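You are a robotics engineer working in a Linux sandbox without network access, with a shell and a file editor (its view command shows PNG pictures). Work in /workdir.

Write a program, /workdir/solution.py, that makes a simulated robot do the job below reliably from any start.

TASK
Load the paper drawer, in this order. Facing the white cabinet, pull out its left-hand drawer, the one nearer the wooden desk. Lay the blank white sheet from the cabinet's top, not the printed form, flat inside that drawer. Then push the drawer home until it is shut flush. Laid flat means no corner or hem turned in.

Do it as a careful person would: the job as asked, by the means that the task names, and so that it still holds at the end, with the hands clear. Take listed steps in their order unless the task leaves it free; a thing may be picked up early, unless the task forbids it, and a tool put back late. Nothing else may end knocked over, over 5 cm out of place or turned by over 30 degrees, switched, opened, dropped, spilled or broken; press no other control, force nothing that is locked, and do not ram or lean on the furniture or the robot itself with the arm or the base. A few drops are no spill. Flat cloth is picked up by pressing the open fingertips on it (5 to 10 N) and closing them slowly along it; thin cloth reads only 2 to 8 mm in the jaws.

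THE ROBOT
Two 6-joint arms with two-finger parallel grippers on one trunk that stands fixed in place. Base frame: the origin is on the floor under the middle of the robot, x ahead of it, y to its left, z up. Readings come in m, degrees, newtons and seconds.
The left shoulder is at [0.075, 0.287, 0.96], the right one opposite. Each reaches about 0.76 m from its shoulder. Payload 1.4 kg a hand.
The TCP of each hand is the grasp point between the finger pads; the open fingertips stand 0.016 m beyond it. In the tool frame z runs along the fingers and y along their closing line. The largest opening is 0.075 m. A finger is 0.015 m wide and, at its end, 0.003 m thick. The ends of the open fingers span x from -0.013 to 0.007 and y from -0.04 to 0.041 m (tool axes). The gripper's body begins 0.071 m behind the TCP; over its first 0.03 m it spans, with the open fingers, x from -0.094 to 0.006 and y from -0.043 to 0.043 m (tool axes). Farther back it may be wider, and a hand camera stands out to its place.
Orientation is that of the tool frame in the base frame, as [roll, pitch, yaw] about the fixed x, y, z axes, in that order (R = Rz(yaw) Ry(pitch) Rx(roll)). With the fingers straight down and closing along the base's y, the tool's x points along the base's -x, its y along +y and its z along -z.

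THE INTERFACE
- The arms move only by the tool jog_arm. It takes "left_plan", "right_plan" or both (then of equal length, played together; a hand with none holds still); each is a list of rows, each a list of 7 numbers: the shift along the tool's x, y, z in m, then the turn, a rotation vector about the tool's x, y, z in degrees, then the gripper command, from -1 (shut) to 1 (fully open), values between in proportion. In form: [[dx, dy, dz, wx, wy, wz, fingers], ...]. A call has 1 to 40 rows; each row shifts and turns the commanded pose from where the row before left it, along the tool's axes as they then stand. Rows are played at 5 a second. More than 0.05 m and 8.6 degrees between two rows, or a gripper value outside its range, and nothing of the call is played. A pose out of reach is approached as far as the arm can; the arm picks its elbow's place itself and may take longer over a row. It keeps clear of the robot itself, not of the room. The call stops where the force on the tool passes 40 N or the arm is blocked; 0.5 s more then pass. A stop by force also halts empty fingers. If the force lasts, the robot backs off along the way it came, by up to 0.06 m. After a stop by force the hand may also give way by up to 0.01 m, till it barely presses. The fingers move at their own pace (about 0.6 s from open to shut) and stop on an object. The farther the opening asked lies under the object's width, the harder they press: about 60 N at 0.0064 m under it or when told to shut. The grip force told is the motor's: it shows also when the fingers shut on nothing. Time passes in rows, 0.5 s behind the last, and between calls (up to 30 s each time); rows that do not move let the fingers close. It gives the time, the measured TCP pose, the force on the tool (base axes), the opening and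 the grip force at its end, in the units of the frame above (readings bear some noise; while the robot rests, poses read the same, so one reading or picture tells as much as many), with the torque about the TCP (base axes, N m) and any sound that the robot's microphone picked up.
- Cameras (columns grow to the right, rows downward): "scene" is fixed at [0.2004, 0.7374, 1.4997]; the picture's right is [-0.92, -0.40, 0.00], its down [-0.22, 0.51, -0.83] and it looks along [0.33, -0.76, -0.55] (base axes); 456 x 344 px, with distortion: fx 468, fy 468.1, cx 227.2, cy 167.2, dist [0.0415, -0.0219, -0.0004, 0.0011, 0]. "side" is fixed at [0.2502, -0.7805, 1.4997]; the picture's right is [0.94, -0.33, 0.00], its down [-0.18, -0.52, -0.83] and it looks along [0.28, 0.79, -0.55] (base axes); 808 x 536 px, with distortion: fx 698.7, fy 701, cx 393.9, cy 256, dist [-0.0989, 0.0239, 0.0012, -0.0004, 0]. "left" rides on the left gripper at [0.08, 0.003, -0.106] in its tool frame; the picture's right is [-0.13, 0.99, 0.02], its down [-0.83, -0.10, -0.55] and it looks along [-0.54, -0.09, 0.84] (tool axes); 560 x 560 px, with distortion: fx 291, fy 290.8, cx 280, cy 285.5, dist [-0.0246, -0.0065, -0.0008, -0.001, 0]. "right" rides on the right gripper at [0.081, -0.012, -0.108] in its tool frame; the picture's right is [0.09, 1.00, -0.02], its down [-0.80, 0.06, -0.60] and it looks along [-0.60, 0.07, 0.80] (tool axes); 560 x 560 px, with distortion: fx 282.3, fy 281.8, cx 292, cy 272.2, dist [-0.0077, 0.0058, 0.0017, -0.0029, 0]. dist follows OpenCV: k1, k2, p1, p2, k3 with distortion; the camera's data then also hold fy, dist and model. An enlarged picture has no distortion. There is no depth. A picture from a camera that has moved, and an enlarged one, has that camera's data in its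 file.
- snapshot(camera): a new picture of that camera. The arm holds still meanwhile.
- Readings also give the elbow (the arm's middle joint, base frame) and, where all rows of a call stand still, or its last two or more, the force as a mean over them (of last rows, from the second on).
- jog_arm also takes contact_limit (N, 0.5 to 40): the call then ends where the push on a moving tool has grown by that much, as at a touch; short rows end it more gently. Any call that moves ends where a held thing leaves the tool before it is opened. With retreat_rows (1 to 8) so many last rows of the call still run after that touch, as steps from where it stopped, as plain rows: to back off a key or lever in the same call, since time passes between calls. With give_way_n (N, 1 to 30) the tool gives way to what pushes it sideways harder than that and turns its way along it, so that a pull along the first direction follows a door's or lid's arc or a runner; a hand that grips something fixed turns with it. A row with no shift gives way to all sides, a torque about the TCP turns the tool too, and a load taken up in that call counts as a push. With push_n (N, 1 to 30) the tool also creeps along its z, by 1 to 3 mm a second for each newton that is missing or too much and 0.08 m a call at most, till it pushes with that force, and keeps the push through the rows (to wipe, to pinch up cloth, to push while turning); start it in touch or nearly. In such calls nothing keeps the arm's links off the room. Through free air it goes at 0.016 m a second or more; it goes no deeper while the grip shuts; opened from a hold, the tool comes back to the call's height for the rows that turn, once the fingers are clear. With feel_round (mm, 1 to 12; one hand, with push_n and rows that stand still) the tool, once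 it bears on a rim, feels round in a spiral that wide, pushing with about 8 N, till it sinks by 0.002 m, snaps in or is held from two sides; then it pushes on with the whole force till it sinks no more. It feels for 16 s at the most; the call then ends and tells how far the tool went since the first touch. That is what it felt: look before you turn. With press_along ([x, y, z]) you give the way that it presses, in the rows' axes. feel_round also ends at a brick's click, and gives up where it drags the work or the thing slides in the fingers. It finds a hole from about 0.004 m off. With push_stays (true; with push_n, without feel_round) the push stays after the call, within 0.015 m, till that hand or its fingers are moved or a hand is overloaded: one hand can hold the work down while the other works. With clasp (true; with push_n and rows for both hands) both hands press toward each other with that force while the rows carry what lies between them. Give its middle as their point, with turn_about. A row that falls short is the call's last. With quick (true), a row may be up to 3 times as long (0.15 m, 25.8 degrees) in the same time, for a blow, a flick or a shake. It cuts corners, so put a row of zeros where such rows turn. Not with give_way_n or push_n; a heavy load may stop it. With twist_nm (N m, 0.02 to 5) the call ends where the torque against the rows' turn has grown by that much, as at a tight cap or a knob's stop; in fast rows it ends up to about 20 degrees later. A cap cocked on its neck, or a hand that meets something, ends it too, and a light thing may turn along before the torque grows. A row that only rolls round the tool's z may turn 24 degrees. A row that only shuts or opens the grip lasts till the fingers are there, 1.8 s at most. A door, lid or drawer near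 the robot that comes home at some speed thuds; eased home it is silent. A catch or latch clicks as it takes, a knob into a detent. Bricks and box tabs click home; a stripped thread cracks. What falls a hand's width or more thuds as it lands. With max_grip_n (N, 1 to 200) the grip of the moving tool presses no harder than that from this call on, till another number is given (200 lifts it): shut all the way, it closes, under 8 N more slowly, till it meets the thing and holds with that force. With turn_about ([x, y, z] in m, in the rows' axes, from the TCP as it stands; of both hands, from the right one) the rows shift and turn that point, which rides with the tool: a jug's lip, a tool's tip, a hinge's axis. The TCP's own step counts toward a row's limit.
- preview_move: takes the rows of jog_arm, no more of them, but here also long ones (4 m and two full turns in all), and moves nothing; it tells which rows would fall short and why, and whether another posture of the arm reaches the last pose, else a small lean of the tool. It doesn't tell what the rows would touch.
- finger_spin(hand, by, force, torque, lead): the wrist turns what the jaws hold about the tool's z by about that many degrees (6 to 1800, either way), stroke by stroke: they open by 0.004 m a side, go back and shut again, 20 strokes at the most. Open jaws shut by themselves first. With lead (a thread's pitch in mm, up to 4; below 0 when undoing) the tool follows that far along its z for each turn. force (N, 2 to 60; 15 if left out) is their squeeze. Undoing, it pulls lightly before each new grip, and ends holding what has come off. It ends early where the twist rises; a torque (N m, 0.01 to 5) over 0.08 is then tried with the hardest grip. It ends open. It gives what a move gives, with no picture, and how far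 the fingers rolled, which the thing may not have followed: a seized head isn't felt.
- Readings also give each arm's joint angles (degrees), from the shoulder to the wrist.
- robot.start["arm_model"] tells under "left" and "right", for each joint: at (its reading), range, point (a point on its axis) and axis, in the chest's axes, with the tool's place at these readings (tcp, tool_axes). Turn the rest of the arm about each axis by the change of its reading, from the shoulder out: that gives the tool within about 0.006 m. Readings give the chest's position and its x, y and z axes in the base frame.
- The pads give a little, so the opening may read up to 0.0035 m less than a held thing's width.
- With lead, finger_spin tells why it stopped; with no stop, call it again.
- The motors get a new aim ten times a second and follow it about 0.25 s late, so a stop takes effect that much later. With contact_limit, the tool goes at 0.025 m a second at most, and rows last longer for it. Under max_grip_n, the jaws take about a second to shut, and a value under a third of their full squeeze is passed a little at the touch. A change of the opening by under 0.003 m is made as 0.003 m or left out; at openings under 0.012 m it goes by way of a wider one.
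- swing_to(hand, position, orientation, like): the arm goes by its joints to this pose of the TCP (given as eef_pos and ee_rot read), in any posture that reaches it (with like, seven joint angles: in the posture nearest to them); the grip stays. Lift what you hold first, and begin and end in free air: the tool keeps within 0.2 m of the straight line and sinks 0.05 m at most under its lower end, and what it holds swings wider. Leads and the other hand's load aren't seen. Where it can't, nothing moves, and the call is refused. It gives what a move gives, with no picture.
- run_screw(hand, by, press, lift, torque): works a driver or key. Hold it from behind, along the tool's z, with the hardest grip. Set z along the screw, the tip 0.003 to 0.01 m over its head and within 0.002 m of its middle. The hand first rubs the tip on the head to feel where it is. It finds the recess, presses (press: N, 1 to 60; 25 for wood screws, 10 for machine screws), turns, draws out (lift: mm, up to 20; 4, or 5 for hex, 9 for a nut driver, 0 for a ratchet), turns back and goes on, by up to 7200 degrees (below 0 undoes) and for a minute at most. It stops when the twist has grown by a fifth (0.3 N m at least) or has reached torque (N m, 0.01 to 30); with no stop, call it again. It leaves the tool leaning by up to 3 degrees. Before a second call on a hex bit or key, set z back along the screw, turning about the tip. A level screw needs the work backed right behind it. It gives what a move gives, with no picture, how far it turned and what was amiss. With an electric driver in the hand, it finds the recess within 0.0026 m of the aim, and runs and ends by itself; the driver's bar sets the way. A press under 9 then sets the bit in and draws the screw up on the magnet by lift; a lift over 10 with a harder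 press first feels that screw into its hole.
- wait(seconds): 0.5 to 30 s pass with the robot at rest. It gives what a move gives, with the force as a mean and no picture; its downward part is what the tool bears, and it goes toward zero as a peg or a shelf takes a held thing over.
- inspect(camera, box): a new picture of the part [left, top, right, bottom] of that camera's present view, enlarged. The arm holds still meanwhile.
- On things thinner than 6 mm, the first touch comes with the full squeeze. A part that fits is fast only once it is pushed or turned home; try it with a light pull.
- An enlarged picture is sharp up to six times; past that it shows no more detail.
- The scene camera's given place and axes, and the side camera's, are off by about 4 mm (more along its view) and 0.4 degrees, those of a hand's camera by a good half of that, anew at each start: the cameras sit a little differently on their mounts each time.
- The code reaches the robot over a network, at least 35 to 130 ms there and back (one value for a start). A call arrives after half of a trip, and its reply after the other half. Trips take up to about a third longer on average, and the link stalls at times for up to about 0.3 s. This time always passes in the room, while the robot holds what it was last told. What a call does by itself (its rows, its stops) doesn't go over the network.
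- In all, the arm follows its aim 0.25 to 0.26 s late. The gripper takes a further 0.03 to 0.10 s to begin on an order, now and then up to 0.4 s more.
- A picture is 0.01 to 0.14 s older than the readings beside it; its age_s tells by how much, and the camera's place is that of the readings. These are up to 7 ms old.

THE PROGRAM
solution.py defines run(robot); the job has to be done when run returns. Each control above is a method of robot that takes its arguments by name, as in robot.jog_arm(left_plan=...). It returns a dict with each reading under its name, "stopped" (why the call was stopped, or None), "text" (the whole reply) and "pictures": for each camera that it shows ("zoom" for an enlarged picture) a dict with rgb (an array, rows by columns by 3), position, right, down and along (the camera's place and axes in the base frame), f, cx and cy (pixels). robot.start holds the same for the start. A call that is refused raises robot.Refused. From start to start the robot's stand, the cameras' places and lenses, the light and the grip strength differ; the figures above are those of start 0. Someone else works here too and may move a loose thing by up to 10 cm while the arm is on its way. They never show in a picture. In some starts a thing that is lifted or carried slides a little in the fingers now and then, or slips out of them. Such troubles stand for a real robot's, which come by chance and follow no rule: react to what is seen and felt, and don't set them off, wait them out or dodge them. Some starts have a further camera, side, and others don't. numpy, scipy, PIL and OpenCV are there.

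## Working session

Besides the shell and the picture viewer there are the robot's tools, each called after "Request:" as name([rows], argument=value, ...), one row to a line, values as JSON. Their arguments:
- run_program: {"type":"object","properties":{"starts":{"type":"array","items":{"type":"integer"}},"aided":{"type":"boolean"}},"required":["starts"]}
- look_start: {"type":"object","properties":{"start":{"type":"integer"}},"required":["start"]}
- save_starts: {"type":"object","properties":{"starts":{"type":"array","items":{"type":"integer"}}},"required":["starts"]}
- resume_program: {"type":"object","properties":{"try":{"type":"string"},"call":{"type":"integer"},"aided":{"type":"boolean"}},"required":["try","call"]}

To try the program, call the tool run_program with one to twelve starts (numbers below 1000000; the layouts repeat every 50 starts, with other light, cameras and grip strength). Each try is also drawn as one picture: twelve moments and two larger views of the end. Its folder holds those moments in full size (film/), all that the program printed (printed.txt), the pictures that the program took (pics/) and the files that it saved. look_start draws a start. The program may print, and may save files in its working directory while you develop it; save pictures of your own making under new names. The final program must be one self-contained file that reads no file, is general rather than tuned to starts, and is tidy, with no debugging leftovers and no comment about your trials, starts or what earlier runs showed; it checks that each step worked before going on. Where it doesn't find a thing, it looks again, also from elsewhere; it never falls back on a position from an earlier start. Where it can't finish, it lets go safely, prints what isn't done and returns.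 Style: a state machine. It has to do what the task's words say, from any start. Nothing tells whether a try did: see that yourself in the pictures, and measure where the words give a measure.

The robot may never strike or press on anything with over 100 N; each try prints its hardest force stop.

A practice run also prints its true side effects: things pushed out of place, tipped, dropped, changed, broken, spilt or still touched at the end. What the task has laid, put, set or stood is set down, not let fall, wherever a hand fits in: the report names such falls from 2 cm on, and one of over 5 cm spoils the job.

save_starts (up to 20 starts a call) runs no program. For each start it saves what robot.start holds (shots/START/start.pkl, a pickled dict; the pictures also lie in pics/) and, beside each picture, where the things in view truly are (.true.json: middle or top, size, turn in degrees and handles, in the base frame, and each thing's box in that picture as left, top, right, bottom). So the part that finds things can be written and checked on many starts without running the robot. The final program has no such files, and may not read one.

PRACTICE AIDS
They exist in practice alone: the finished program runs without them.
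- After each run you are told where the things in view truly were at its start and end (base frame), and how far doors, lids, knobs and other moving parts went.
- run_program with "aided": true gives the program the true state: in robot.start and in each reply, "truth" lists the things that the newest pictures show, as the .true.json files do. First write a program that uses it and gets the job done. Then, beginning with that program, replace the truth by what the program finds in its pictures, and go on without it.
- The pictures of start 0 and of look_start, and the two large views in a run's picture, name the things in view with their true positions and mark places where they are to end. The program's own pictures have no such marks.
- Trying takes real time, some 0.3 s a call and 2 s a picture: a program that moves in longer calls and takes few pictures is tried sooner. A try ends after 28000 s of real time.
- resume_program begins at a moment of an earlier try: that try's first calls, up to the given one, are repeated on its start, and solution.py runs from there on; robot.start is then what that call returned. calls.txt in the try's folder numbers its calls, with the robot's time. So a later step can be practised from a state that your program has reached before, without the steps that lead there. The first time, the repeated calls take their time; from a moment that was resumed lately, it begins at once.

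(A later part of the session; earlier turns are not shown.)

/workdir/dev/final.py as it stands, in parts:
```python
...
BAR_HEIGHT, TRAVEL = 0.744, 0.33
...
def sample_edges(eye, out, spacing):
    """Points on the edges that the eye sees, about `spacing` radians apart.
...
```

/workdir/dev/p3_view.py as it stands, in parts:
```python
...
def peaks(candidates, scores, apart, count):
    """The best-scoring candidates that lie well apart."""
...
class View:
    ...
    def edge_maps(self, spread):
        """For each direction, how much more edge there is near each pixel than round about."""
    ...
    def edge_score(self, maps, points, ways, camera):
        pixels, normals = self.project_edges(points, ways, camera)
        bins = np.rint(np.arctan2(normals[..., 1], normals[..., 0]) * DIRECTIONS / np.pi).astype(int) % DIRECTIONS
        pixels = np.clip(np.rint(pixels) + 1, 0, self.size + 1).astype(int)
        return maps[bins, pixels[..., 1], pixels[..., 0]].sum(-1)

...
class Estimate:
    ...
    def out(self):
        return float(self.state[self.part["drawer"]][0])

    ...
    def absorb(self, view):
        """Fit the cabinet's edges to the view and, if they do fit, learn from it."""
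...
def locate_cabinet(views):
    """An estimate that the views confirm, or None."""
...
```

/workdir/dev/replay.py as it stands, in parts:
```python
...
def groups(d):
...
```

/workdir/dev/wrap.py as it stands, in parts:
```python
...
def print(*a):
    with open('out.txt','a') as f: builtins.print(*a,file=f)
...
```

```bash
cd /workdir/dev && cat p5_job.py
```

```text
# ---------------------------------------------------------------------------
# The job.  Places are in the cabinet's frame from here on.
# ---------------------------------------------------------------------------

PARKED = np.array([-8.0, -20, 100, 62, 80, -45])
SURVEYS = np.array([[12.0, -5, 68, 84, 90, 0], [-5, -12, 66, 80, 90, 0], [22, -15, 78, 74, 90, 0]])
BAR_HELD, SHEET_HELD = 0.005, 0.0005        # least openings of fingers that hold something
OPEN_ENOUGH, FLUSH = 0.225, 0.004           # of the drawer
OVERHANG = 0.052                            # of the sheet over the top's edge, to be pinched
PINCH_DEPTH = 0.015
LAY_AT = 0.16                               # from the bar to where the sheet's near edge is set down
PUSH_HEIGHT = 0.047


class State(Enum):
    FIND_CABINET = "find the cabinet"
    CHECK_OPEN = "see that the drawer is open"
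    GRIP_HANDLE = "grip the drawer's handle"
    PULL_DRAWER = "pull the drawer out"
    FIND_SHEET = "find the blank sheet on the top"
    SLIDE_SHEET = "slide the sheet over the top's edge"
    PINCH_SHEET = "pinch the sheet"
    LAY_SHEET = "lay the sheet in the drawer"
    CHECK_LAID = "see that the sheet lies flat in the drawer"
    PUSH_DRAWER = "push the drawer home"
    CHECK_SHUT = "see that the drawer is flush"
    DONE = "done"


def hand_pose(arm, place, tilt, yaw=0.0, beyond=0.0):
    """The hand leaning `tilt` degrees from the vertical towards `yaw`, its camera on the arm's own side.

    `place` is where the point that lies so far `beyond` the TCP is to be.
    """
    along = np.array([np.sin(np.radians(tilt)), 0, -np.cos(np.radians(tilt))])
    across = np.array([0, arm.side, 0])
    rotation = yawed(yaw) @ np.column_stack([across, np.cross(along, across), along])
    return pose(place - beyond * rotation[:, 2], rotation)


def tilt_of(tool):
    return np.degrees(np.arccos(np.clip(-tool[2, 2], -1, 1)))


class Workplace:
    """The arms and cameras, worked in the cabinet's frame."""

    def __init__(self, robot):
        self.link = Link(robot)
        self.arms = {name: Arm(self.link, name) for name in ("left", "right")}
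        pictures = robot.start["pictures"]
        self.cameras = {name: View(name, pictures[name], self.arms)
                        for name in ("right", "left", "side", "scene") if name in pictures}
        self.mounts = {name: np.linalg.inv(arm.read_pose) @ self.cameras[name].told for name, arm in self.arms.items()}
        self.estimate = None
        self.arm = None

    def use(self, arm):
        """Make this the working arm, and park the other one."""
        for other in self.arms.values():
            if other is not arm and np.abs(other.angles - PARKED).max() > 5:
                other.opening = 0
                other.swing(PARKED)
        self.arm = arm

    @property
    def tool(self):
        """The working hand's true pose."""
        return self.estimate.to_cabinet(self.arm, self.arm.angles) @ self.arm.read_pose

    def command(self, arm, target):
        """What the arm has to be told for its hand to be truly at the target."""
        angles = arm.solve(np.linalg.inv(self.estimate.to_cabinet()) @ target)[0]
        return np.linalg.inv(self.estimate.to_cabinet(arm, angles)) @ target

    def reaches(self, arm, *targets):
        return all(arm.solve(self.command(arm, target))[1] for target in targets)

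    def bearing(self, arm, place):
        way = place - carry(self.estimate.to_cabinet(), arm.pivots[0])
        return np.degrees(np.arctan2(way[1], way[0]))

    def move(self, *targets, **pace):
        self.arm.follow([self.command(self.arm, target) for target in targets], **pace)

    def settle(self, target):
        """Make up for the way by which the soft arm has come to rest off the target."""
        miss = target[:3, 3] - self.tool[:3, 3]
        if np.linalg.norm(miss) > 0.025:
            raise Setback("the hand did not get to its place")
        if np.linalg.norm(miss) > 0.003:
            self.move(shifted(target, miss), step=0.005, rest=1)

    def hover(self, place, tilt, yaw=0.0):
        """Swing through free air to this pose, or to one a little nearer and flatter that is in reach."""
        for retreat in range(12):
            target = hand_pose(self.arm, np.subtract(place, [0.012 * retreat, 0, 0]), tilt + 2.5 * retreat, yaw)
            angles, reached = self.arm.solve(self.command(self.arm, target))
            if reached:
                return self.arm.swing(angles)
        raise Setback("a place is out of reach")

    def overlook(self, place):
        """Raise the hand high, with its camera towards the place."""
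        way = carry(np.linalg.inv(self.estimate.to_cabinet()), place) - self.arm.pivots[0]
        self.arm.swing(np.array([-self.arm.side * np.degrees(np.arctan2(way[1], way[0])), 22, 45, 82, 90, 0]))

    def look(self, low, high, drawer_moved=False):
        """Views of the box between two corners, from every camera that has it in sight."""
        corners, views = np.stack(np.meshgrid(*np.transpose([low, high])), -1).reshape(-1, 3), []
        for name, first in self.cameras.items():
            told = first.arm.read_pose @ self.mounts[name] if first.arm else first.told
            pixels = first.project(corners, self.estimate.to_cabinet() @ told)
            box = np.clip([pixels.min(0) - 10, pixels.max(0) + 10], 0, first.size).astype(int)
            if np.min(box[1] - box[0]) > 60:
                views.append(View(name, self.link.picture(name, box.ravel().tolist()), self.arms))
        if drawer_moved:
            self.estimate.find_opening(views)
        for view in views:
            self.estimate.absorb(view)
        return views

    def let_go(self):
        """Ease off, open the fingers, and take the working hand up above the cabinet's top."""
        arm = self.arm
        if arm is None or self.tool[2, 3] > TOP + 0.06:
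            return
        arm.follow([arm.read_pose], step=0.012)
        if arm.width > SHEET_HELD:
            arm.set_opening(max(arm.opening, 0.028))
        back = shifted(arm.aim, -0.045 * arm.aim[:3, 2] if tilt_of(self.tool) > 28 else 0)
        arm.follow([back, shifted(back, [0, 0, TOP + 0.08 - self.tool[2, 3]])], step=0.02)


class Job(Workplace):
    """One method for each state; it returns the next state or raises a Setback."""

    def __init__(self, robot):
        super().__init__(robot)
        self.main_arm, self.grip_tilt, self.sheet = None, None, None

    def find_cabinet(self):
        for survey in SURVEYS:
            for arm in self.arms.values():
                arm.swing(survey)
            self.estimate = locate_cabinet([View(name, self.link.picture(name), self.arms) for name in self.cameras])
            if self.estimate:
                break
        else:
            raise Setback("no picture shows the cabinet")
        for arm in self.arms.values():
            for tilt in (40, 50, 60):
                if self.reaches(arm, hand_pose(arm, [0.02, 0, 0], tilt), hand_pose(arm, [0.02, 0, TOP], 78)):
                    self.main_arm, self.grip_tilt = arm, tilt
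                    return State.CHECK_OPEN
        raise Setback("neither arm reaches the drawer")

    def look_at_drawer(self, drawer_moved=False):
        return self.look([-max(self.estimate.out, TRAVEL * drawer_moved), -LEFT, TRAY_FLOOR], [0.1, LEFT, TOP],
                         drawer_moved)

    def look_at_top(self):
        return self.look([-0.08, -0.3, TOP], [0.42, LEFT + 0.03, TOP])

    def check_open(self):
        self.use(self.main_arm)
        self.hover([-0.13, 0.03 * self.arm.side, 0.26], 25)
        self.look_at_drawer(drawer_moved=True)
        return State.FIND_SHEET if self.estimate.out > OPEN_ENOUGH else State.GRIP_HANDLE

    def grip_handle(self):
        arm, out = self.arm, self.estimate.out
        tilt = np.interp(out, [0, 0.25], [self.grip_tilt, 15])
        arm.opening = 0.032
        self.hover([-out - 0.11 * np.tan(np.radians(tilt)), 0, 0.17], tilt)
        self.estimate.absorb(View(arm.name, self.link.picture(arm.name), self.arms))
        bar = np.array([-self.estimate.out, 0, 0])
        before = hand_pose(arm, bar, tilt, beyond=0.05)
        self.move(before, step=0.02, rest=1)
        self.estimate.absorb(View(arm.name, self.link.picture(arm.name), self.arms))
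        self.move(hand_pose(arm, bar - [0, 0, 0.003], tilt, beyond=-0.003), step=0.012, rest=1)
        arm.set_opening(0)
        if not BAR_HELD < arm.width < 0.016:
            raise Setback("the fingers missed the bar")
        return State.PULL_DRAWER

    def pull_drawer(self):
        """Pull in stages, aiming ahead by what the soft arm trails, and right the hand to keep clear of the trunk."""
        arm, bar, first_tilt = self.arm, self.tool[:3, 3], tilt_of(self.tool)
        room = (arm.read_pose[0, 3] - 0.243) / self.estimate.to_cabinet()[0, 0]
        end = max(-0.29, bar[0] - room)
        last_tilt = 19 + first_tilt - tilt_of(arm.read_pose)
        for stage in range(12):
            tool, aim = self.tool, self.estimate.to_cabinet(arm, arm.angles) @ arm.aim
            if tool[0, 3] < end + 0.008:
                break
            lag = np.clip(tool[0, 3] - aim[0, 3], 0, 0.09)
            tilt_lag = np.clip(tilt_of(tool) - tilt_of(aim), 0, 22)
            stride = min(tool[0, 3] - end, 0.08 if tool[0, 3] < bar[0] - 0.015 else 0.03)
            targets = (hand_pose(arm, [x - lag, *bar[1:]], np.interp(x, [end, bar[0]], [last_tilt, first_tilt]) - tilt_lag)
                       for x in tool[0, 3] - stride * np.array([1, 0.6, 0.3]))
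            target = next((target for target in targets if arm.can_follow([self.command(arm, target)])), None)
            if target is None:
                break
            self.move(target, step=0.012)
            if arm.width < BAR_HELD:
                raise Setback("the bar slipped from the fingers")
        self.let_go()
        return State.CHECK_OPEN

    def viewpoints(self, place):
        """Take a hand's camera to one viewpoint after another."""
        self.use(self.main_arm)
        self.overlook(place)
        yield
        self.hover([-0.13, 0.03 * self.arm.side, 0.26], 25)
        yield
        self.use(next(arm for arm in self.arms.values() if arm is not self.main_arm))
        self.overlook(place)
        yield

    def find_sheet(self):
        for _ in self.viewpoints([0.1, 0, TOP]):
            self.sheet = sheet_on_top(self.look_at_top(), self.estimate.out)
            if self.sheet.score > SURE:
                overhang = EDGE - self.sheet.at(-SHEET_DEPTH / 2)[0]
                ready = abs(overhang - OVERHANG) < 0.014 and abs(self.sheet.centre[1]) < 0.025
                return State.PINCH_SHEET if ready else State.SLIDE_SHEET
        raise Setback("no picture shows it")

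    def slide_sheet(self):
        """Drag the sheet under the shut fingertips, which touch it a little ahead of its middle."""
        way = [EDGE - OVERHANG + SHEET_DEPTH / 2, 0, self.sheet.centre[2]] - self.sheet.centre
        start = self.sheet.centre + 0.025 * way / np.linalg.norm(way)
        for arm in sorted(self.arms.values(), key=lambda arm: arm is not self.main_arm):
            yaw = self.bearing(arm, start)
            if self.reaches(arm, hand_pose(arm, start, 55, yaw, FINGERTIP - 0.005)):
                break
        else:
            raise Setback("neither arm reaches the sheet")

        def tips(place, height):
            return hand_pose(arm, place + [0, 0, height], 55, yaw, FINGERTIP)

        self.use(arm)
        arm.opening = 0
        self.hover(tips(start, 0.08)[:3, 3], 57, yaw)
        self.estimate.absorb(View(arm.name, self.link.picture(arm.name), self.arms))
        self.move(tips(start, 0.02), tips(start, -0.024), step=0.012, rest=1)
        self.move(tips(start + way, -0.024), step=0.008)
        self.move(tips(start + way, 0.07), step=0.015)
        return State.FIND_SHEET

    def pinch_sheet(self):
        self.use(self.main_arm)
        arm, sheet, edge = self.arm, self.sheet, -SHEET_DEPTH / 2
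        arm.opening = 0.045
        self.hover(sheet.at(edge - 0.055, 0, 0.07), 72, sheet.yaw)
        grip = hand_pose(arm, sheet.at(edge + PINCH_DEPTH, 0, 0.003), 78, sheet.yaw)
        self.move(hand_pose(arm, sheet.at(edge - 0.035), 78, sheet.yaw), grip, step=0.012, rest=1)
        self.settle(grip)
        seen = sheet_on_top(self.look_at_top(), self.estimate.out)
        if seen.score > SURE and np.abs(seen.corners() - sheet.corners()).max() > 0.015:
            raise Setback("the sheet has moved")
        arm.set_opening(0)
        self.check_hold()
        return State.LAY_SHEET

    def check_hold(self):
        if self.arm.width < SHEET_HELD:
            raise Setback("the sheet is not in the fingers")

    def lay_sheet(self):
        """Draw the sheet off the top till its far edge hangs in the drawer, then lower the near edge."""
        arm, x, low = self.arm, LAY_AT - self.estimate.out, TRAY_FLOOR + FINGERTIP + 0.006

        def path(*stations):
            return [hand_pose(arm, np.array([ahead, 0, height]), tilt) for ahead, height, tilt in stations]

        self.move(*path((-0.04, 0.135, 76), (-0.12, 0.145, 68), (-0.175, 0.15, 55)), step=0.01, rest=2)
        self.check_hold()
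        self.move(*path((x - 0.03, 0.1, 45), (x - 0.01, 0.03, 28), (x, low, 16)), step=0.008, turn_step=4, rest=1)
        arm.set_opening(0.02)
        self.move(*path((x - 0.035, low, 3)), step=0.006, turn_step=3)
        self.move(*path((x - 0.035, 0.03, 10), (x - 0.03, 0.18, 22)), step=0.02)
        return State.CHECK_LAID

    def check_laid(self):
        for _ in self.viewpoints([-0.05, 0, TOP]):
            if sheet_in_drawer(self.look_at_drawer(), self.estimate.out).score > SURE:
                return State.PUSH_DRAWER
        raise Setback("no picture shows it so")

    def push_drawer(self):
        """Push the front above the handle with the shut fingertips, and ease it home till it gives no more."""
        self.use(self.main_arm)
        arm, out, clicks = self.arm, self.estimate.out, self.link.clicks
        yaw = self.bearing(arm, np.zeros(3)) / 2

        def tips(x):
            tilt, share = np.interp(x, [-0.25, -0.12, 0], [22, 55, 70]), np.interp(x, [-0.25, -0.12], [0, 1])
            return hand_pose(arm, np.array([x, 0, PUSH_HEIGHT]), tilt, share * yaw, FINGERTIP)

        arm.opening = 0
        x = FACE - out - 0.025
        self.hover([*tips(x)[:2, 3], 0.17], tilt_of(tips(x)))
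        self.move(tips(x), step=0.02)
        self.move(*map(tips, np.linspace(x, FACE - 0.015, 9)), step=0.012)
        for x in np.arange(FACE - 0.007, FACE + 0.07, 0.008):
            before = self.tool[0, 3]
            self.move(tips(x), step=0.004, rest=1)
            stalled = self.tool[0, 3] - before < 0.003
            if stalled and self.link.clicks > clicks or np.linalg.norm(arm.force) > 32:
                break
        self.move(tips(-0.03), step=0.015)
        return State.CHECK_SHUT

    def check_shut(self):
        self.hover([-0.09, 0, 0.18], self.grip_tilt)
        self.look_at_drawer(drawer_moved=True)
        return State.DONE if self.estimate.out < FLUSH else State.PUSH_DRAWER


# For each state: what is done in it, how often at most, and where a setback leads.
MACHINE = {
    State.FIND_CABINET: (Job.find_cabinet, 2, State.FIND_CABINET),
    State.CHECK_OPEN: (Job.check_open, 6, State.CHECK_OPEN),
    State.GRIP_HANDLE: (Job.grip_handle, 4, State.CHECK_OPEN),
    State.PULL_DRAWER: (Job.pull_drawer, 4, State.CHECK_OPEN),
    State.FIND_SHEET: (Job.find_sheet, 14, State.CHECK_LAID),
    State.SLIDE_SHEET: (Job.slide_sheet, 8, State.FIND_SHEET),
    State.PINCH_SHEET: (Job.pinch_sheet, 5, State.FIND_SHEET),
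    State.LAY_SHEET: (Job.lay_sheet, 4, State.CHECK_LAID),
    State.CHECK_LAID: (Job.check_laid, 4, State.FIND_SHEET),
    State.PUSH_DRAWER: (Job.push_drawer, 3, State.CHECK_SHUT),
    State.CHECK_SHUT: (Job.check_shut, 4, State.CHECK_SHUT),
}


def run(robot):
    job, state, visits = Job(robot), State.FIND_CABINET, Counter()
    while state is not State.DONE and visits[state] < MACHINE[state][1]:
        step, _, after_setback = MACHINE[state]
        visits[state] += 1
        try:
            state = step(job)
        except (Setback, robot.Refused) as trouble:
            print(f"Could not {state.value}: {trouble}.")
            state = after_setback
            with suppress(Setback, robot.Refused):
                job.let_go()
    with suppress(Setback, robot.Refused):
        job.let_go()
        job.use(None)
    if state is State.DONE:
        print("Done: the blank sheet lies flat in the left drawer, and the drawer is shut.")
    else:
        print(f"Not done: could not {state.value}, nor do what comes after it.")
```

```bash
cd /workdir/dev && cat build.sh wrap.py summ.py replay.py t18.py vis.py common.py; ls /workdir /workdir/runs 2>/dev/null | head -80
```

```text
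#!/bin/bash
# build.sh final | dev [noside] [extra file]
cd /workdir/dev; cat p0_head.py p1_arm.py p2_cabinet.py p3_view.py p4_sheet.py p5_job.py > final.py
if [ "$1" = final ]; then cp final.py ../solution.py; else (cat final.py; echo "NOSIDE=${2:-0}"; cat wrap.py $3) > ../solution.py; fi
python3 -m py_compile ../solution.py && wc -l final.py; rm -rf ../__pycache__


# ======== dev wrapper ========
import pickle,builtins,time,traceback
np.set_printoptions(precision=3,suppress=True,linewidth=200)
def print(*a):
    with open('out.txt','a') as f: builtins.print(*a,file=f)
_run=run;G={}
def cabT(things):
    th={t['name']:t for t in things}
    d=th['left cabinet drawer'];p=th['blank sheet']
    P=np.vstack([d['handles'][0],d['centre'],p['own_corners']])
    M=np.array([[0,0,0],[0.2005,0,-0.021],[0.0717,-0.151,0.1158],[0.281,-0.1377,0.1124],[0.2625,0.1587,0.1124],[0.0531,0.1454,0.1158]])
    a=M-M.mean(0);b=P-P.mean(0)
    R=turn([0,0,np.arctan2((a[:,0]*b[:,1]-a[:,1]*b[:,0]).sum(),(a[:,:2]*b[:,:2]).sum())])
    return pose(P.mean(0)-R@M.mean(0),R)
class Spy:
    def __init__(s,robot):
        s.r=robot;s.Refused=robot.Refused;s.start=dict(robot.start);s.last=None
        s.Ci=np.linalg.inv(cabT(s.start['truth'])) if s.start.get('truth') else None
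        if NOSIDE: s.start['pictures']={k:v for k,v in s.start['pictures'].items() if k!='side'}
        s.log=[('start',{},s.start)]
    def __getattr__(s,c):
        def f(**k):
            r=getattr(s.r,c)(**k)
            if c in('jog_arm','swing_to','wait'): r=dict(r);r.pop('pictures',None)
            s.log.append((c,k,r));J=G.get('job')
            if c in('jog_arm','swing_to') and J and J.estimate:
                J.link.readings.update(r)
                a=J.arms['left' if 'left_plan' in k or k.get('hand')=='left' else 'right'];P=J.estimate.to_cabinet(a,a.angles)@a.read_pose
                notes=[l for l in r['text'].split('\n') if not l.startswith(('left_','right_','chest','t:')) and 'joints allow' not in l]
                print('  ',r['t'],a.name[0],P[:3,3],'tilt %.0f'%tilt_of(P),'q',a.angles.round(),'F',(J.estimate.to_cabinet()[:3,:3]@a.force).round(),a.width,r['stopped'] or '',notes or '')
            if s.Ci is not None and r.get('truth'):
                T={t['name']:t for t in r['truth']}
                if 'blank sheet' in T and 'left cabinet drawer' in T:
                    now=(carry(s.Ci,T['blank sheet']['own_corners']).round(3).tolist(),T['blank sheet']['lies_open'],T['left cabinet drawer']['now'])
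                    if now!=s.last: print('   TRUE',*now);s.last=now
            return r
        return f
def _wrap_state(st,fn):
    def f(job):
        G['job']=job;print(st.name);n=fn(job)
        if st is State.FIND_CABINET:
            print('   place',job.estimate.state[:4],job.main_arm.name,job.grip_tilt)
        return n
    return f
for _s,(_f,_n,_a) in list(MACHINE.items()): MACHINE[_s]=(_wrap_state(_s,_f),_n,_a)
_look=Workplace.look
def _l(self,*a,**k):
    V=_look(self,*a,**k);print('   look',' '.join('%s %.2f'%(v.name,v.support) for v in V),'out %.4f'%self.estimate.out);return V
Workplace.look=_l
_loc=locate_cabinet
def locate_cabinet(V):
    E=_loc(V);print('   survey',' '.join('%s %.2f'%(v.name,v.support) for v in V));return E
_fs=find_sheet
def find_sheet(*a,**k):
    s=_fs(*a,**k);print('   sheet',s.centre,'yaw %.1f score %.2f'%(s.yaw,s.score));return s
def run(robot):
    spy=Spy(robot);t=time.process_time()
    try: _run(spy)
    except Exception: print('CRASH',traceback.format_exc())
    finally: print('cpu %.0f'%(time.process_time()-t));pickle.dump(spy.log,open('log.pkl','wb'))
import sys,glob,re,numpy as np
n=sys.argv[1] if len(sys.argv)>1 else sorted(glob.glob('/workdir/runs/*'))[-1].split('/')[-1][:3]
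AB=dict(FIND_CABINET='C',CHECK_OPEN='o',GRIP_HANDLE='G',PULL_DRAWER='P',FIND_SHEET='f',SLIDE_SHEET='S',PINCH_SHEET='N',LAY_SHEET='L',CHECK_LAID='l',PUSH_DRAWER='H',CHECK_SHUT='s')
for d in sorted(glob.glob(f'/workdir/runs/{n}_*'),key=lambda d:int(re.findall(r'start(\d+)',d)[0])):
    L=open(d+'/out.txt').read().split('\n');seq='';F={};st=''
    for l in L:
        if l in AB or re.fullmatch('[A-Z_]+',l): st=AB.get(l,'?');seq+=st
        m=re.search(r'F \[([^\]]*)\]',l)
        if m: F[st]=max(F.get(st,0),np.linalg.norm(np.array(m[1].split(),float)))
    sup=[float(x) for l in L if l.startswith('   survey') for x in re.findall(r'\d\.\d\d',l)]
    outs=[l.split()[-1] for l in L if l.startswith('   look')]
    print(d.split('start')[-1],seq,'srv %.2f'%np.mean(sup),'out',max(outs,default=''),outs[-1:] and outs[-1],'sc',*[l.split()[-1] for l in L if l.startswith('   sheet')],'F',*['%s%.0f'%(k,F[k]) for k in 'GPSLH' if k in F],L[-3][:8],L[-2])
    for l in L:
        if re.search('Could not|CRASH|Error|reach|thud|stopped',l): print('      ',l[:260])
# Re-run the vision of a logged try: yields (group of views, estimate) for each run of pictures
from vis import *
def groups(d):
    log=pickle.load(open(f'/workdir/runs/{d}/log.pkl','rb'));r=dict(log[0][2]);G=[];cur=[]
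    for c,k,rep in log[1:]:
        if c in('snapshot','inspect'):
            cur.append(mkview(k['camera'],rep['pictures']['zoom' if c=='inspect' else k['camera']],dict(r)))
        elif c in('jog_arm','swing_to'):
            r.update(rep)
            if cur: G.append(cur);cur=[]
    return G
from replay import *
G=groups(sys.argv[1]);E=locate_cabinet(G[0]);ims=[]
for g in G[1:4]:
    for v in g:E.absorb(v)
O=np.arange(.22,.29,.004)
for v in G[4]:
    m,cam=v.edge_maps(.005*v.focal[0]),E.camera(v)
    print(v.name,v.size,v.focal,np.array([v.edge_score(m,*sample_edges(cam[:3,3],o,.015)[:2],cam) for o in O]).round())
    ims.append(draw(v,float(sys.argv[2]),cam,w=660))
print(O);tile(ims,3)
import pickle,glob,time,sys,os
from common import load,cabT
for f in('p1_arm.py','p2_cabinet.py','p3_view.py','p4_sheet.py'):
    if os.path.exists('/workdir/dev/'+f): exec(open('/workdir/dev/'+f).read())
np.set_printoptions(precision=3,suppress=True,linewidth=200)
class FakeLink:
    def __init__(s,r): s.readings=r
def arms(r): return {n:Arm(FakeLink(r),n) for n in('left','right')}
def mkview(c,pic,r):
    v=View(c,pic,arms(r));v.rgb=pic['rgb'];return v
def draw(v,out,cam=None,w=480,txt=''):
    cam=v.camera if cam is None else cam
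    im=(v.rgb*min(3,200/np.percentile(v.rgb,97))).clip(0,255).astype(np.uint8)[...,::-1].copy();im[v.clear<1,0]=90
    k=w/im.shape[1];im=cv2.resize(im,None,fx=k,fy=k)
    S=sample_edges(cam[:3,3],out,7/v.focal[0]);n,o,s,seen=v.match(*S[:3],cam,2)
    for p,oo,ss,se in zip(v.project(S[0],cam),o,s,seen):
        if se: cv2.circle(im,tuple((((p+.5)*k-.5)*16).astype(int).tolist()),16,(0,255,0) if abs(oo)<1.3 and ss>.4 else (0,0,255),-1,cv2.LINE_AA,4)
    cv2.putText(im,txt,(3,14),0,0.5,(0,255,255),1)
    return im
def tile(ims,cols,out='/workdir/dev/m1.png'):
    H=max(i.shape[0] for i in ims);W=max(i.shape[1] for i in ims)
    ims=[np.pad(i,((0,H-i.shape[0]),(0,W-i.shape[1]),(0,0))) for i in ims]
    while len(ims)%cols: ims.append(np.zeros_like(ims[0]))
    cv2.imwrite(out,np.vstack([np.hstack(ims[i:i+cols]) for i in range(0,len(ims),cols)]))
def place_of(C): return np.r_[C[:3,3],np.arctan2(C[1,0],C[0,0])]
import json,pickle,numpy as np,glob,os,cv2
def load(s):
    st=pickle.load(open(f'/workdir/shots/{s}/start.pkl','rb'))
    th={}
    for f in glob.glob(f'/workdir/shots/{s}/pics/*.true.json'):
        for t in json.load(open(f))['things']: th[t['name']]=t
    return st,th
def cabT(th):
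    d=th['left cabinet drawer'];p=th['blank sheet']
    h=np.array(d['handles'][0]);c=np.array(d['centre'])
    P=np.vstack([h,c,p['own_corners']])
    M=np.array([[0,0,0],[0.2005,0,-0.021],[0.0717,-0.151,0.1158],[0.281,-0.1377,0.1124],[0.2625,0.1587,0.1124],[0.0531,0.1454,0.1158]])
    a=M-M.mean(0);b=P-P.mean(0)
    yaw=np.arctan2((a[:,0]*b[:,1]-a[:,1]*b[:,0]).sum(),(a[:,:2]*b[:,:2]).sum())
    R=np.array([[np.cos(yaw),-np.sin(yaw),0],[np.sin(yaw),np.cos(yaw),0],[0,0,1]])
    return R,P.mean(0)-R@M.mean(0),yaw
def proj(p,X):
    X=np.asarray(X,float)-p['position']
    z=X@np.array(p['along']);x=X@np.array(p['right'])/z;y=X@np.array(p['down'])/z
    k1,k2,p1,p2,k3=p.get('dist',np.zeros(5))
    r=x*x+y*y;g=1+r*(k1+r*(k2+r*k3))
    return np.stack([p['f']*(x*g+2*p1*x*y+p2*(r+2*x*x))+p['cx'],p.get('fy',p['f'])*(y*g+p1*(r+2*y*y)+2*p2*x*y)+p['cy']],-1)
def ortho(p,o,a,b,na,nb):
    i,j=np.meshgrid(np.arange(na),np.arange(nb))
    X=o+i[...,None]*a+j[...,None]*b
    uv=proj(p,X).astype(np.float32)
    return cv2.remap(p['rgb'],uv[...,0],uv[...,1],cv2.INTER_CUBIC)
/workdir:
dev
pics
runs
shots
solution.py
start0

/workdir/runs:
003_start0
004_start0
005_start0
006_start0
007_start0
009_start0
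010_start0
011_start0
012_start17
013_start1
013_start17
013_start6
013_start9
014_start13
014_start2
014_start31
014_start32
014_start44
014_start6
014_start7
014_start9
015_start7
015_start9
016_start14
016_start16
016_start19
016_start3
016_start31
016_start35
016_start38
016_start42
016_start45
016_start46
016_start6
016_start8
```

```bash
cd /workdir/dev && python3 summ.py 016; cut -c1-200 ../runs/016_start35/out.txt; python3 t18.py 016_start35 0.2535
```

```text
3 CoGPofSfNLlHs srv 0.79 out 0.2610 0.0002 sc 1.14 1.24 1.15 1.25 F G6 P17 S7 L11 H18 Done: th cpu 36
6 CoGPofSfNLlHs srv 0.85 out 0.2832 0.0004 sc 1.28 1.35 1.00 1.16 F G9 P19 S9 L11 H19 Done: th cpu 37
8 CoGPofSfNLlHs srv 0.79 out 0.2819 0.0012 sc 1.05 1.21 0.97 1.13 F G9 P20 S6 L11 H30 Done: th cpu 38
14 CoGPofSfNLlHs srv 0.82 out 0.2528 0.0001 sc 0.98 1.09 0.89 1.08 F G5 P17 S4 L10 H16 Done: th cpu 38
16 CoGPofSfNLlHs srv 0.87 out 0.2855 0.0008 sc 1.21 1.30 1.04 1.09 F G7 P15 S6 L6 H32 Done: th cpu 37
19 CoGPofSfNLlHs srv 0.80 out 0.2516 0.0002 sc 0.95 1.16 1.01 1.12 F G6 P20 S8 L8 H15 Done: th cpu 37
31 CoGPofSfNLlHs srv 0.88 out 0.2805 0.0004 sc 1.25 1.27 0.98 1.15 F G9 P19 S7 L5 H17 Done: th cpu 40
35 CoGPofSfNLlHsHs srv 0.84 out 0.2381 0.0002 sc 1.18 1.32 1.10 1.49 F G6 P20 S8 L7 H26 Done: th cpu 40
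          134.9 l [ 0.01  -0.01   0.103] tilt 77 q [ 46.  51. 113. -63. 117. -78.] F [-1.  0.  2.] 0.0 stopped in row 4 (left hand): the force on the tool passed its limit at 40 N (the readings are from after the stop); the commanded pose is now the measured one ['st
       Could not push the drawer home: the left arm stopped: stopped in row 4 (left hand): the force on the tool passed its limit at 40 N (the readings are from after the stop); the commanded pose is now the measured one.
38 CoGPofSfNLlHs srv 0.79 out 0.2880 0.0002 sc 1.01 1.07 0.98 1.09 F G6 P20 S6 L5 H12 Done: th cpu 36
42 CoGPofSfNLlHs srv 0.81 out 0.2628 0.0006 sc 1.40 1.41 1.24 1.20 F G6 P22 S5 L9 H11 Done: th cpu 37
45 CoGPofSfNLlHs srv 0.86 out 0.2760 0.0008 sc 1.22 1.26 1.16 1.12 F G7 P21 S7 L8 H13 Done: th cpu 40
46 CoGPofSfNLlHs srv 0.84 out 0.2825 0.0004 sc 1.23 1.33 1.03 1.24 F G9 P20 S8 L6 H17 Done: th cpu 38
FIND_CABINET
   survey right 0.94 left 0.85 scene 0.72
   place [0.509 0.002 0.743 0.052] left 40
CHECK_OPEN
   17.0 r [-0.196 -0.328  0.345] tilt 35 q [ -8. -20. 100.  62.  80. -45.] F [2. 1. 2.] 0.0  
   20.5 l [-0.13   0.031  0.262] tilt 25 q [ 52.  26.  71.  65. 109. -35.] F [-3.  6. -2.] 0.075  
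   look right 0.92 left 0.76 scene 0.77 out 0.0004
GRIP_HANDLE
   26.2 l [-0.091  0.001  0.176] tilt 40 q [ 54.  32.  88.  33. 121. -38.] F [1. 0. 2.] 0.0319  
   29.2 l [-0.036  0.001  0.041] tilt 40 q [ 49.  51.  87.  11. 120. -44.] F [-3.  3.  1.] 0.0319  
   31.6 l [-0.     0.002 -0.   ] tilt 40 q [ 46.  61.  79.   8. 118. -47.] F [-4.  3.  3.] 0.0319  
   33.2 l [-0.002  0.001 -0.002] tilt 40 q [ 46.  61.  79.   8. 118. -46.] F [-2.  2.  2.] 0.0093  
PULL_DRAWER
   34.4 l [-0.008 -0.003 -0.001] tilt 41 q [ 46.  59.  83.   3. 117. -46.] F [15. -9. -9.] 0.0093  
   35.8 l [-0.042 -0.003 -0.001] tilt 37 q [ 49.  56.  87.   8. 116. -42.] F [ 9. -6. -7.] 0.0093  
   37.8 l [-0.119 -0.003 -0.001] tilt 30 q [ 55.  50.  96.  12. 114. -33.] F [ 9. -7. -2.] 0.0093  
   39.8 l [-0.195 -0.003 -0.001] tilt 25 q [ 63.  45. 102.  17. 111. -24.] F [ 8. -4. -0.] 0.0093  
   41.3 l [-0.237 -0.003 -0.001] tilt 21 q [ 67.  44. 105.  20. 108. -19.] F [ 8. -6.  0.] 0.0093  
   42.5 l [-0.257 -0.003 -0.001] tilt 19 q [ 69.  43. 105.  22. 107. -17.] F [ 6.  1. -0.] 0.0093  
   43.4 l [-0.261 -0.003 -0.001] tilt 18 q [ 69.  43. 106.  22. 106. -16.] F [ 7. -3.  1.] 0.0093  
   44.3 l [-0.262 -0.003 -0.001] tilt 18 q [ 69.  43. 106.  22. 106. -16.] F [ 8. -4.  0.] 0.0093  
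   45.2 l [-0.262 -0.003 -0.001] tilt 18 q [ 69.  43. 106.  22. 106. -16.] F [ 7. -4.  0.] 0.0093  
   46.2 l [-0.262 -0.003 -0.001] tilt 18 q [ 69.  43. 106.  22. 106. -16.] F [ 8. -4. -1.] 0.0093  
   47.1 l [-0.262 -0.003 -0.001] tilt 18 q [ 69.  43. 106.  22. 106. -16.] F [ 7. -4. -1.] 0.0093  
   48.0 l [-0.262 -0.003 -0.001] tilt 18 q [ 69.  43. 106.  22. 106. -16.] F [ 6. -4.  0.] 0.0093  
   49.5 l [-0.256 -0.    -0.001] tilt 19 q [ 69.  43. 106.  22. 107. -16.] F [-5.  4.  2.] 0.0093  
   51.0 l [-0.253  0.001 -0.   ] tilt 19 q [ 68.  43. 106.  22. 107. -17.] F [-2.  3.  1.] 0.0285  
   53.8 l [-0.253 -0.003  0.185] tilt 19 q [ 68.  25.  87.  59. 107. -17.] F [ 0. -0. -2.] 0.0285  
CHECK_OPEN
   55.4 l [-0.124  0.03   0.269] tilt 27 q [ 52.  26.  69.  65. 111. -35.] F [-3.  4. -2.] 0.0285  
   look right 0.75 left 0.87 scene 0.66 out 0.2380
FIND_SHEET
   62.2 l [-0.085  0.121  0.38 ] tilt 29 q [29. 22. 44. 82. 92. -1.] F [-3.  2. -5.] 0.0285  
   look right 0.74 left 0.87 scene 0.77 out 0.2380
   sheet [0.167 0.004 0.113] yaw 3.6 score 1.18
SLIDE_SHEET
   69.6 l [0.141 0.013 0.226] tilt 59 q [ 31.  43.  73.   1.  94. -86.] F [-0.  1.  2.] 0.0  
   72.7 l [0.145 0.01  0.123] tilt 57 q [ 31.  54.  78. -12.  94. -86.] F [ 0. -1.  2.] 0.0  
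   75.5 l [0.069 0.004 0.123] tilt 59 q [ 37.  43. 100. -26.  99. -83.] F [ 7. -4. -1.] 0.0  
   77.5 l [0.057 0.009 0.193] tilt 56 q [ 37.  32.  97.  -8.  99. -82.] F [ 2. -0. -3.] 0.0  
FIND_SHEET
   81.0 l [-0.085  0.121  0.382] tilt 29 q [29. 23. 43. 82. 92. -1.] F [ 1. -1.  1.] 0.0  
   look right 0.64 left 0.71 scene 0.66 out 0.2380
   sheet [0.089 0.001 0.113] yaw 2.4 score 1.32
PINCH_SHEET
   89.2 l [-0.06  -0.004  0.197] tilt 74 q [ 58.  34. 107. -22. 147. -59.] F [0. 1. 1.] 0.0453  
   92.2 l [ 0.007 -0.001  0.13 ] tilt 80 q [ 51.  53. 100. -49. 144. -73.] F [-3.  3.  1.] 0.0453  
   93.7 l [ 0.004 -0.002  0.116] tilt 80 q [ 51.  55. 100. -50. 144. -73.] F [-0.  1.  2.] 0.0453  
   look right 0.75 left 0.70 scene 0.70 out 0.2381
   sheet [ 0.089 -0.001  0.113] yaw 2.4 score 1.10
   99.7 l [ 0.004 -0.002  0.116] tilt 80 q [ 51.  55. 100. -50. 144. -72.] F [-1.  1.  2.] 0.0015  
LAY_SHEET
   104.6 l [-0.164  0.004  0.15 ] tilt 57 q [ 68.  28. 110.  12. 142. -31.] F [ 2.  1. -3.] 0.0015  
   111.4 l [-0.06  -0.001 -0.023] tilt 19 q [ 46.  62.  73.  29. 103. -40.] F [-4.  3.  2.] 0.0015  
   113.0 l [-0.061  0.    -0.024] tilt 19 q [ 46.  62.  73.  29. 103. -40.] F [-4.  5.  3.] 0.0205  
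   114.7 l [-0.096 -0.001 -0.026] tilt 5 q [ 46.  64.  66.  43.  93. -39.] F [-1.  1.  1.] 0.0205  
   117.7 l [-0.099  0.003  0.177] tilt 23 q [ 51.  38.  70.  56. 108. -36.] F [ 0.  0. -2.] 0.0205  
CHECK_LAID
   119.9 l [-0.119  0.069  0.378] tilt 29 q [37. 23. 44. 82. 92. -1.] F [-1.  1. -2.] 0.0205  
   look right 0.75 left 0.84 scene 0.72 out 0.2380
   sheet [ 0.014 -0.003 -0.058] yaw -2.4 score 1.49
PUSH_DRAWER
   126.1 l [-0.228  0.002  0.171] tilt 28 q [ 68.  24.  94.  49. 116. -19.] F [ 2. -4.  0.] 0.0  
   127.9 l [-0.219 -0.005  0.096] tilt 33 q [ 69.  30. 105.  28. 119. -22.] F [-6.  2. 14.] 0.0  
   133.5 l [ 0.011 -0.008  0.099] tilt 77 q [ 46.  51. 113. -63. 117. -78.] F [-18.  12.  14.] 0.0  
   134.9 l [ 0.01  -0.01   0.103] tilt 77 q [ 46.  51. 113. -63. 117. -78.] F [-1.  0.  2.] 0.0 stopped in row 4 (left hand): the force on the tool passed its limit at 40 N (the readings are from afte
Could not push the drawer home: the left arm stopped: stopped in row 4 (left hand): the force on the tool passed its limit at 40 N (the readings are from after the stop); the commanded pose is now the
   135.6 l [ 0.01  -0.01   0.103] tilt 77 q [ 46.  51. 113. -63. 117. -78.] F [-3.  1.  1.] 0.0  ['stops so far: 1, the hardest at 40 N']
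   137.8 l [-0.029  0.008  0.188] tilt 76 q [ 49.  29. 124. -51. 119. -78.] F [-0.  1. -3.] 0.0  ['stops so far: 1, the hardest at 40 N']
CHECK_SHUT
   141.4 l [-0.087  0.003  0.177] tilt 40 q [ 54.  32.  87.  34. 121. -39.] F [-1.  3. -0.] 0.0  ['stops so far: 1, the hardest at 40 N']
   142.2 l [-0.09   0.002  0.178] tilt 40 q [ 54.  32.  87.  34. 122. -38.] F [-1.  3. -1.] 0.0  ['stops so far: 1, the hardest at 40 N']
   look right 0.81 left 0.80 scene 0.75 out 0.1211
PUSH_DRAWER
   147.2 l [-0.125  0.005  0.165] tilt 55 q [ 62.  27. 106.  12. 137. -38.] F [ 3. -3.  0.] 0.0  ['stops so far: 1, the hardest at 40 N']
   149.0 l [-0.125  0.002  0.061] tilt 57 q [ 60.  37. 127. -35. 125. -58.] F [-1. -1.  4.] 0.0  ['stops so far: 1, the hardest at 40 N']
   152.9 l [-0.007  0.005  0.049] tilt 69 q [ 47.  55. 114. -58. 119. -76.] F [-8.  3.  3.] 0.0  ['stops so far: 1, the hardest at 40 N']
   154.3 l [0.003 0.005 0.049] tilt 69 q [ 46.  55. 112. -57. 117. -76.] F [-6.  4.  3.] 0.0  ['stops so far: 1, the hardest at 40 N']
   155.7 l [0.012 0.005 0.05 ] tilt 69 q [ 45.  56. 111. -56. 116. -76.] F [-8.  4.  4.] 0.0  ['heard: click', 'stops so far: 1, the hardest at 40 N']
   157.1 l [0.013 0.005 0.049] tilt 69 q [ 45.  56. 110. -55. 117. -77.] F [-13.   7.   7.] 0.0  ['stops so far: 1, the hardest at 40 N']
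   158.6 l [-0.044  0.007  0.046] tilt 65 q [ 50.  50. 120. -55. 120. -72.] F [ 4. -3. -6.] 0.0  ['stops so far: 1, the hardest at 40 N']
CHECK_SHUT
   162.2 l [-0.09   0.001  0.174] tilt 39 q [ 54.  32.  87.  34. 121. -38.] F [-0.  2. -2.] 0.0  ['stops so far: 1, the hardest at 40 N']
   look right 0.89 left 0.87 scene 0.78 out 0.0002
   169.1 l [-0.154  0.353  0.349] tilt 36 q [ -8. -19.  99.  62.  80. -45.] F [2. 0. 3.] 0.0  ['stops so far: 1, the hardest at 40 N']
Done: the blank sheet lies flat in the left drawer, and the drawer is shut.
cpu 40
right [560 560] [451.9 451.9] [ 94.  96.  91.  88.  99. 110.  93.  93.  90. 108. 103.  94.  96. 102.  96.  99.  99.  99.]
left [560 560] [322.5 322.5] [16. 37. 31. 54. 66.  5. 34. 34. 67. 43. 21. 27. 47. 39. 29. 38. 42. 38.]
scene [456 347] [723.6 723.6] [28. 32. 35. 36. 35. 35. 34. 37. 38. 35. 29. 26. 28. 31. 32. 31. 30. 30.]
[0.22  0.224 0.228 0.232 0.236 0.24  0.244 0.248 0.252 0.256 0.26  0.264 0.268 0.272 0.276 0.28  0.284 0.288]
```

View /workdir/dev/m1.png

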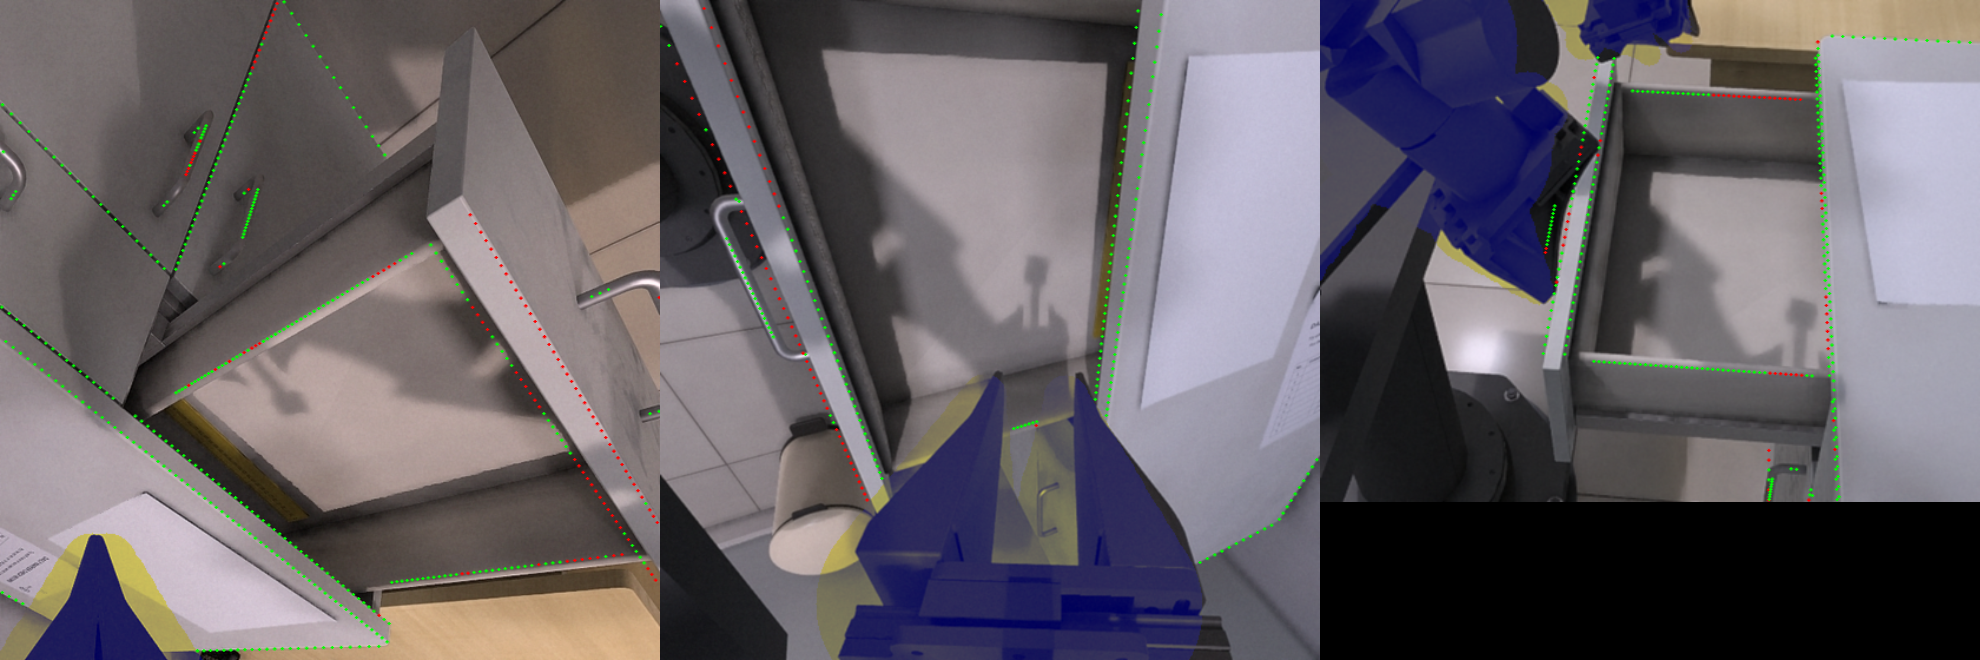

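```bash
cd /workdir/dev && cp p3_view.py old_p3.py && cp p5_job.py old_p5.py && cat > t19.py <<'EOF'
from replay import *
import copy,re
from multiprocessing import Pool
def one(d):
    G=groups(d);E=locate_cabinet(G[0])
    for g in G[1:4]:
        for v in g:E.absorb(v)
    L=open(f'/workdir/runs/{d}/out.txt').read().split('PULL_DRAWER')[1].split('CHECK_OPEN')[0].strip().split('\n')
    L=[l for l in L if 'TRUE' not in l]
    true=-float(re.search(r'\[\s*(\S+)',L[-2])[1])
    views=G[4]
    openings,scores=np.arange(0,TRAVEL+.004,.004),0
    for view in views:
        maps,camera=view.edge_maps(0.005*view.focal[0]),E.camera(view)
        scores+=np.array([view.edge_score(maps,*sample_edges(camera[:3,3],out,0.015)[:2],camera) for out in openings])
    s=f'{d} true {true:.3f}\n'
    for o in peaks(openings[:,None],scores,0.01,4):
        F=copy.deepcopy(E);part=F.part['drawer']
        F.covariance[part],F.covariance[:,part]=0,0
        F.state[part],F.covariance[part,part]=o,0.004**2
        t=time.process_time()
        for v in views:F.absorb(v)
        s+='   %.3f -> %.4f %s sum %.2f  t %.1f\n'%(o[0],F.out,np.array([v.support for v in views]),sum(v.support for v in views),time.process_time()-t)
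    return s
D=sorted(x.split('/')[-1] for x in glob.glob('/workdir/runs/01[56]*'))
cv2.setNumThreads(1)
with Pool(4) as p:
    for s in p.map(one,D): print(s,end='')
EOF
nproc; OMP_NUM_THREADS=1 python3 t19.py
```

```text
2
015_start7 true 0.258
   0.252 -> 0.2548 [0.892 0.94  0.756] sum 2.59  t 1.5
   0.236 -> 0.2364 [0.894 0.809 0.678] sum 2.38  t 1.5
   0.272 -> 0.2736 [0.892 0.753 0.598] sum 2.24  t 1.4
   0.332 -> 0.3330 [0.893 0.688 0.596] sum 2.18  t 1.6
015_start9 true 0.288
   0.288 -> 0.2870 [0.805 0.878 0.784] sum 2.47  t 1.7
   0.268 -> 0.2677 [0.832 0.807 0.776] sum 2.42  t 1.8
   0.224 -> 0.2201 [0.719 0.656 0.615] sum 1.99  t 1.8
   0.304 -> 0.3043 [0.776 0.721 0.709] sum 2.21  t 1.8
016_start14 true 0.258
   0.252 -> 0.2527 [0.782 0.934 0.807] sum 2.52  t 1.7
   0.236 -> 0.2373 [0.761 0.86  0.727] sum 2.35  t 1.7
   0.272 -> 0.2717 [0.761 0.744 0.696] sum 2.20  t 1.7
   0.288 -> 0.2910 [0.744 0.611 0.59 ] sum 1.95  t 1.9
016_start16 true 0.285
   0.284 -> 0.2852 [0.793 0.731 0.785] sum 2.31  t 1.7
   0.300 -> 0.3008 [0.718 0.639 0.68 ] sum 2.04  t 1.6
   0.252 -> 0.2542 [0.729 0.696 0.558] sum 1.98  t 1.6
   0.216 -> 0.2119 [0.717 0.604 0.557] sum 1.88  t 1.6
016_start19 true 0.253
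   0.252 -> 0.2516 [0.807 0.891 0.699] sum 2.40  t 1.7
   0.232 -> 0.2355 [0.774 0.815 0.66 ] sum 2.25  t 1.7
   0.332 -> 0.3311 [0.695 0.61  0.574] sum 1.88  t 1.8
   0.280 -> 0.2707 [0.726 0.673 0.581] sum 1.98  t 1.8
016_start3 true 0.262
   0.260 -> 0.2610 [0.848 0.788 0.721] sum 2.36  t 1.7
   0.244 -> 0.2469 [0.839 0.758 0.701] sum 2.30  t 1.7
   0.280 -> 0.2812 [0.85  0.622 0.684] sum 2.16  t 1.6
   0.304 -> 0.3016 [0.833 0.494 0.566] sum 1.89  t 1.9
016_start31 true 0.284
   0.284 -> 0.2805 [0.747 0.824 0.776] sum 2.35  t 2.2
   0.300 -> 0.2993 [0.733 0.703 0.653] sum 2.09  t 2.2
   0.216 -> 0.2165 [0.56  0.655 0.562] sum 1.78  t 2.0
   0.240 -> 0.2387 [0.582 0.756 0.578] sum 1.92  t 1.9
016_start35 true 0.253
   0.236 -> 0.2380 [0.747 0.875 0.657] sum 2.28  t 1.8
   0.252 -> 0.2534 [0.763 0.923 0.683] sum 2.37  t 1.7
   0.332 -> 0.3324 [0.745 0.69  0.554] sum 1.99  t 2.0
   0.272 -> 0.2728 [0.76  0.756 0.628] sum 2.14  t 1.9
016_start38 true 0.286
   0.288 -> 0.2880 [0.74  0.84  0.702] sum 2.28  t 1.9
   0.304 -> 0.3052 [0.743 0.715 0.62 ] sum 2.08  t 1.8
   0.272 -> 0.2719 [0.703 0.672 0.666] sum 2.04  t 1.9
   0.236 -> 0.2380 [0.633 0.785 0.522] sum 1.94  t 1.8
016_start42 true 0.263
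   0.260 -> 0.2626 [0.717 0.898 0.721] sum 2.34  t 1.5
   0.280 -> 0.2807 [0.71  0.743 0.658] sum 2.11  t 1.6
   0.332 -> 0.3324 [0.717 0.712 0.617] sum 2.05  t 1.8
   0.244 -> 0.2447 [0.733 0.78  0.664] sum 2.18  t 1.5
016_start45 true 0.279
   0.276 -> 0.2760 [0.845 0.859 0.864] sum 2.57  t 1.8
   0.260 -> 0.2605 [0.822 0.822 0.812] sum 2.46  t 2.1
   0.292 -> 0.2946 [0.843 0.811 0.799] sum 2.45  t 2.0
   0.324 -> 0.3235 [0.835 0.684 0.721] sum 2.24  t 2.0
016_start46 true 0.285
   0.284 -> 0.2822 [0.682 0.845 0.722] sum 2.25  t 1.8
   0.268 -> 0.2664 [0.637 0.795 0.694] sum 2.13  t 1.9
   0.308 -> 0.3012 [0.587 0.776 0.598] sum 1.96  t 1.7
   0.324 -> 0.3236 [0.563 0.605 0.55 ] sum 1.72  t 1.7
016_start6 true 0.286
   0.284 -> 0.2832 [0.791 0.786 0.753] sum 2.33  t 1.6
   0.268 -> 0.2665 [0.763 0.732 0.704] sum 2.20  t 1.6
   0.256 -> 0.2654 [0.76  0.74  0.704] sum 2.20  t 1.6
   0.304 -> 0.3008 [0.729 0.703 0.644] sum 2.08  t 1.6
016_start8 true 0.287
   0.280 -> 0.2813 [0.695 0.785 0.764] sum 2.24  t 1.4
   0.300 -> 0.2996 [0.672 0.702 0.683] sum 2.06  t 1.5
   0.216 -> 0.2115 [0.65  0.651 0.465] sum 1.77  t 1.4
   0.252 -> 0.2615 [0.743 0.758 0.542] sum 2.04  t 1.4
```

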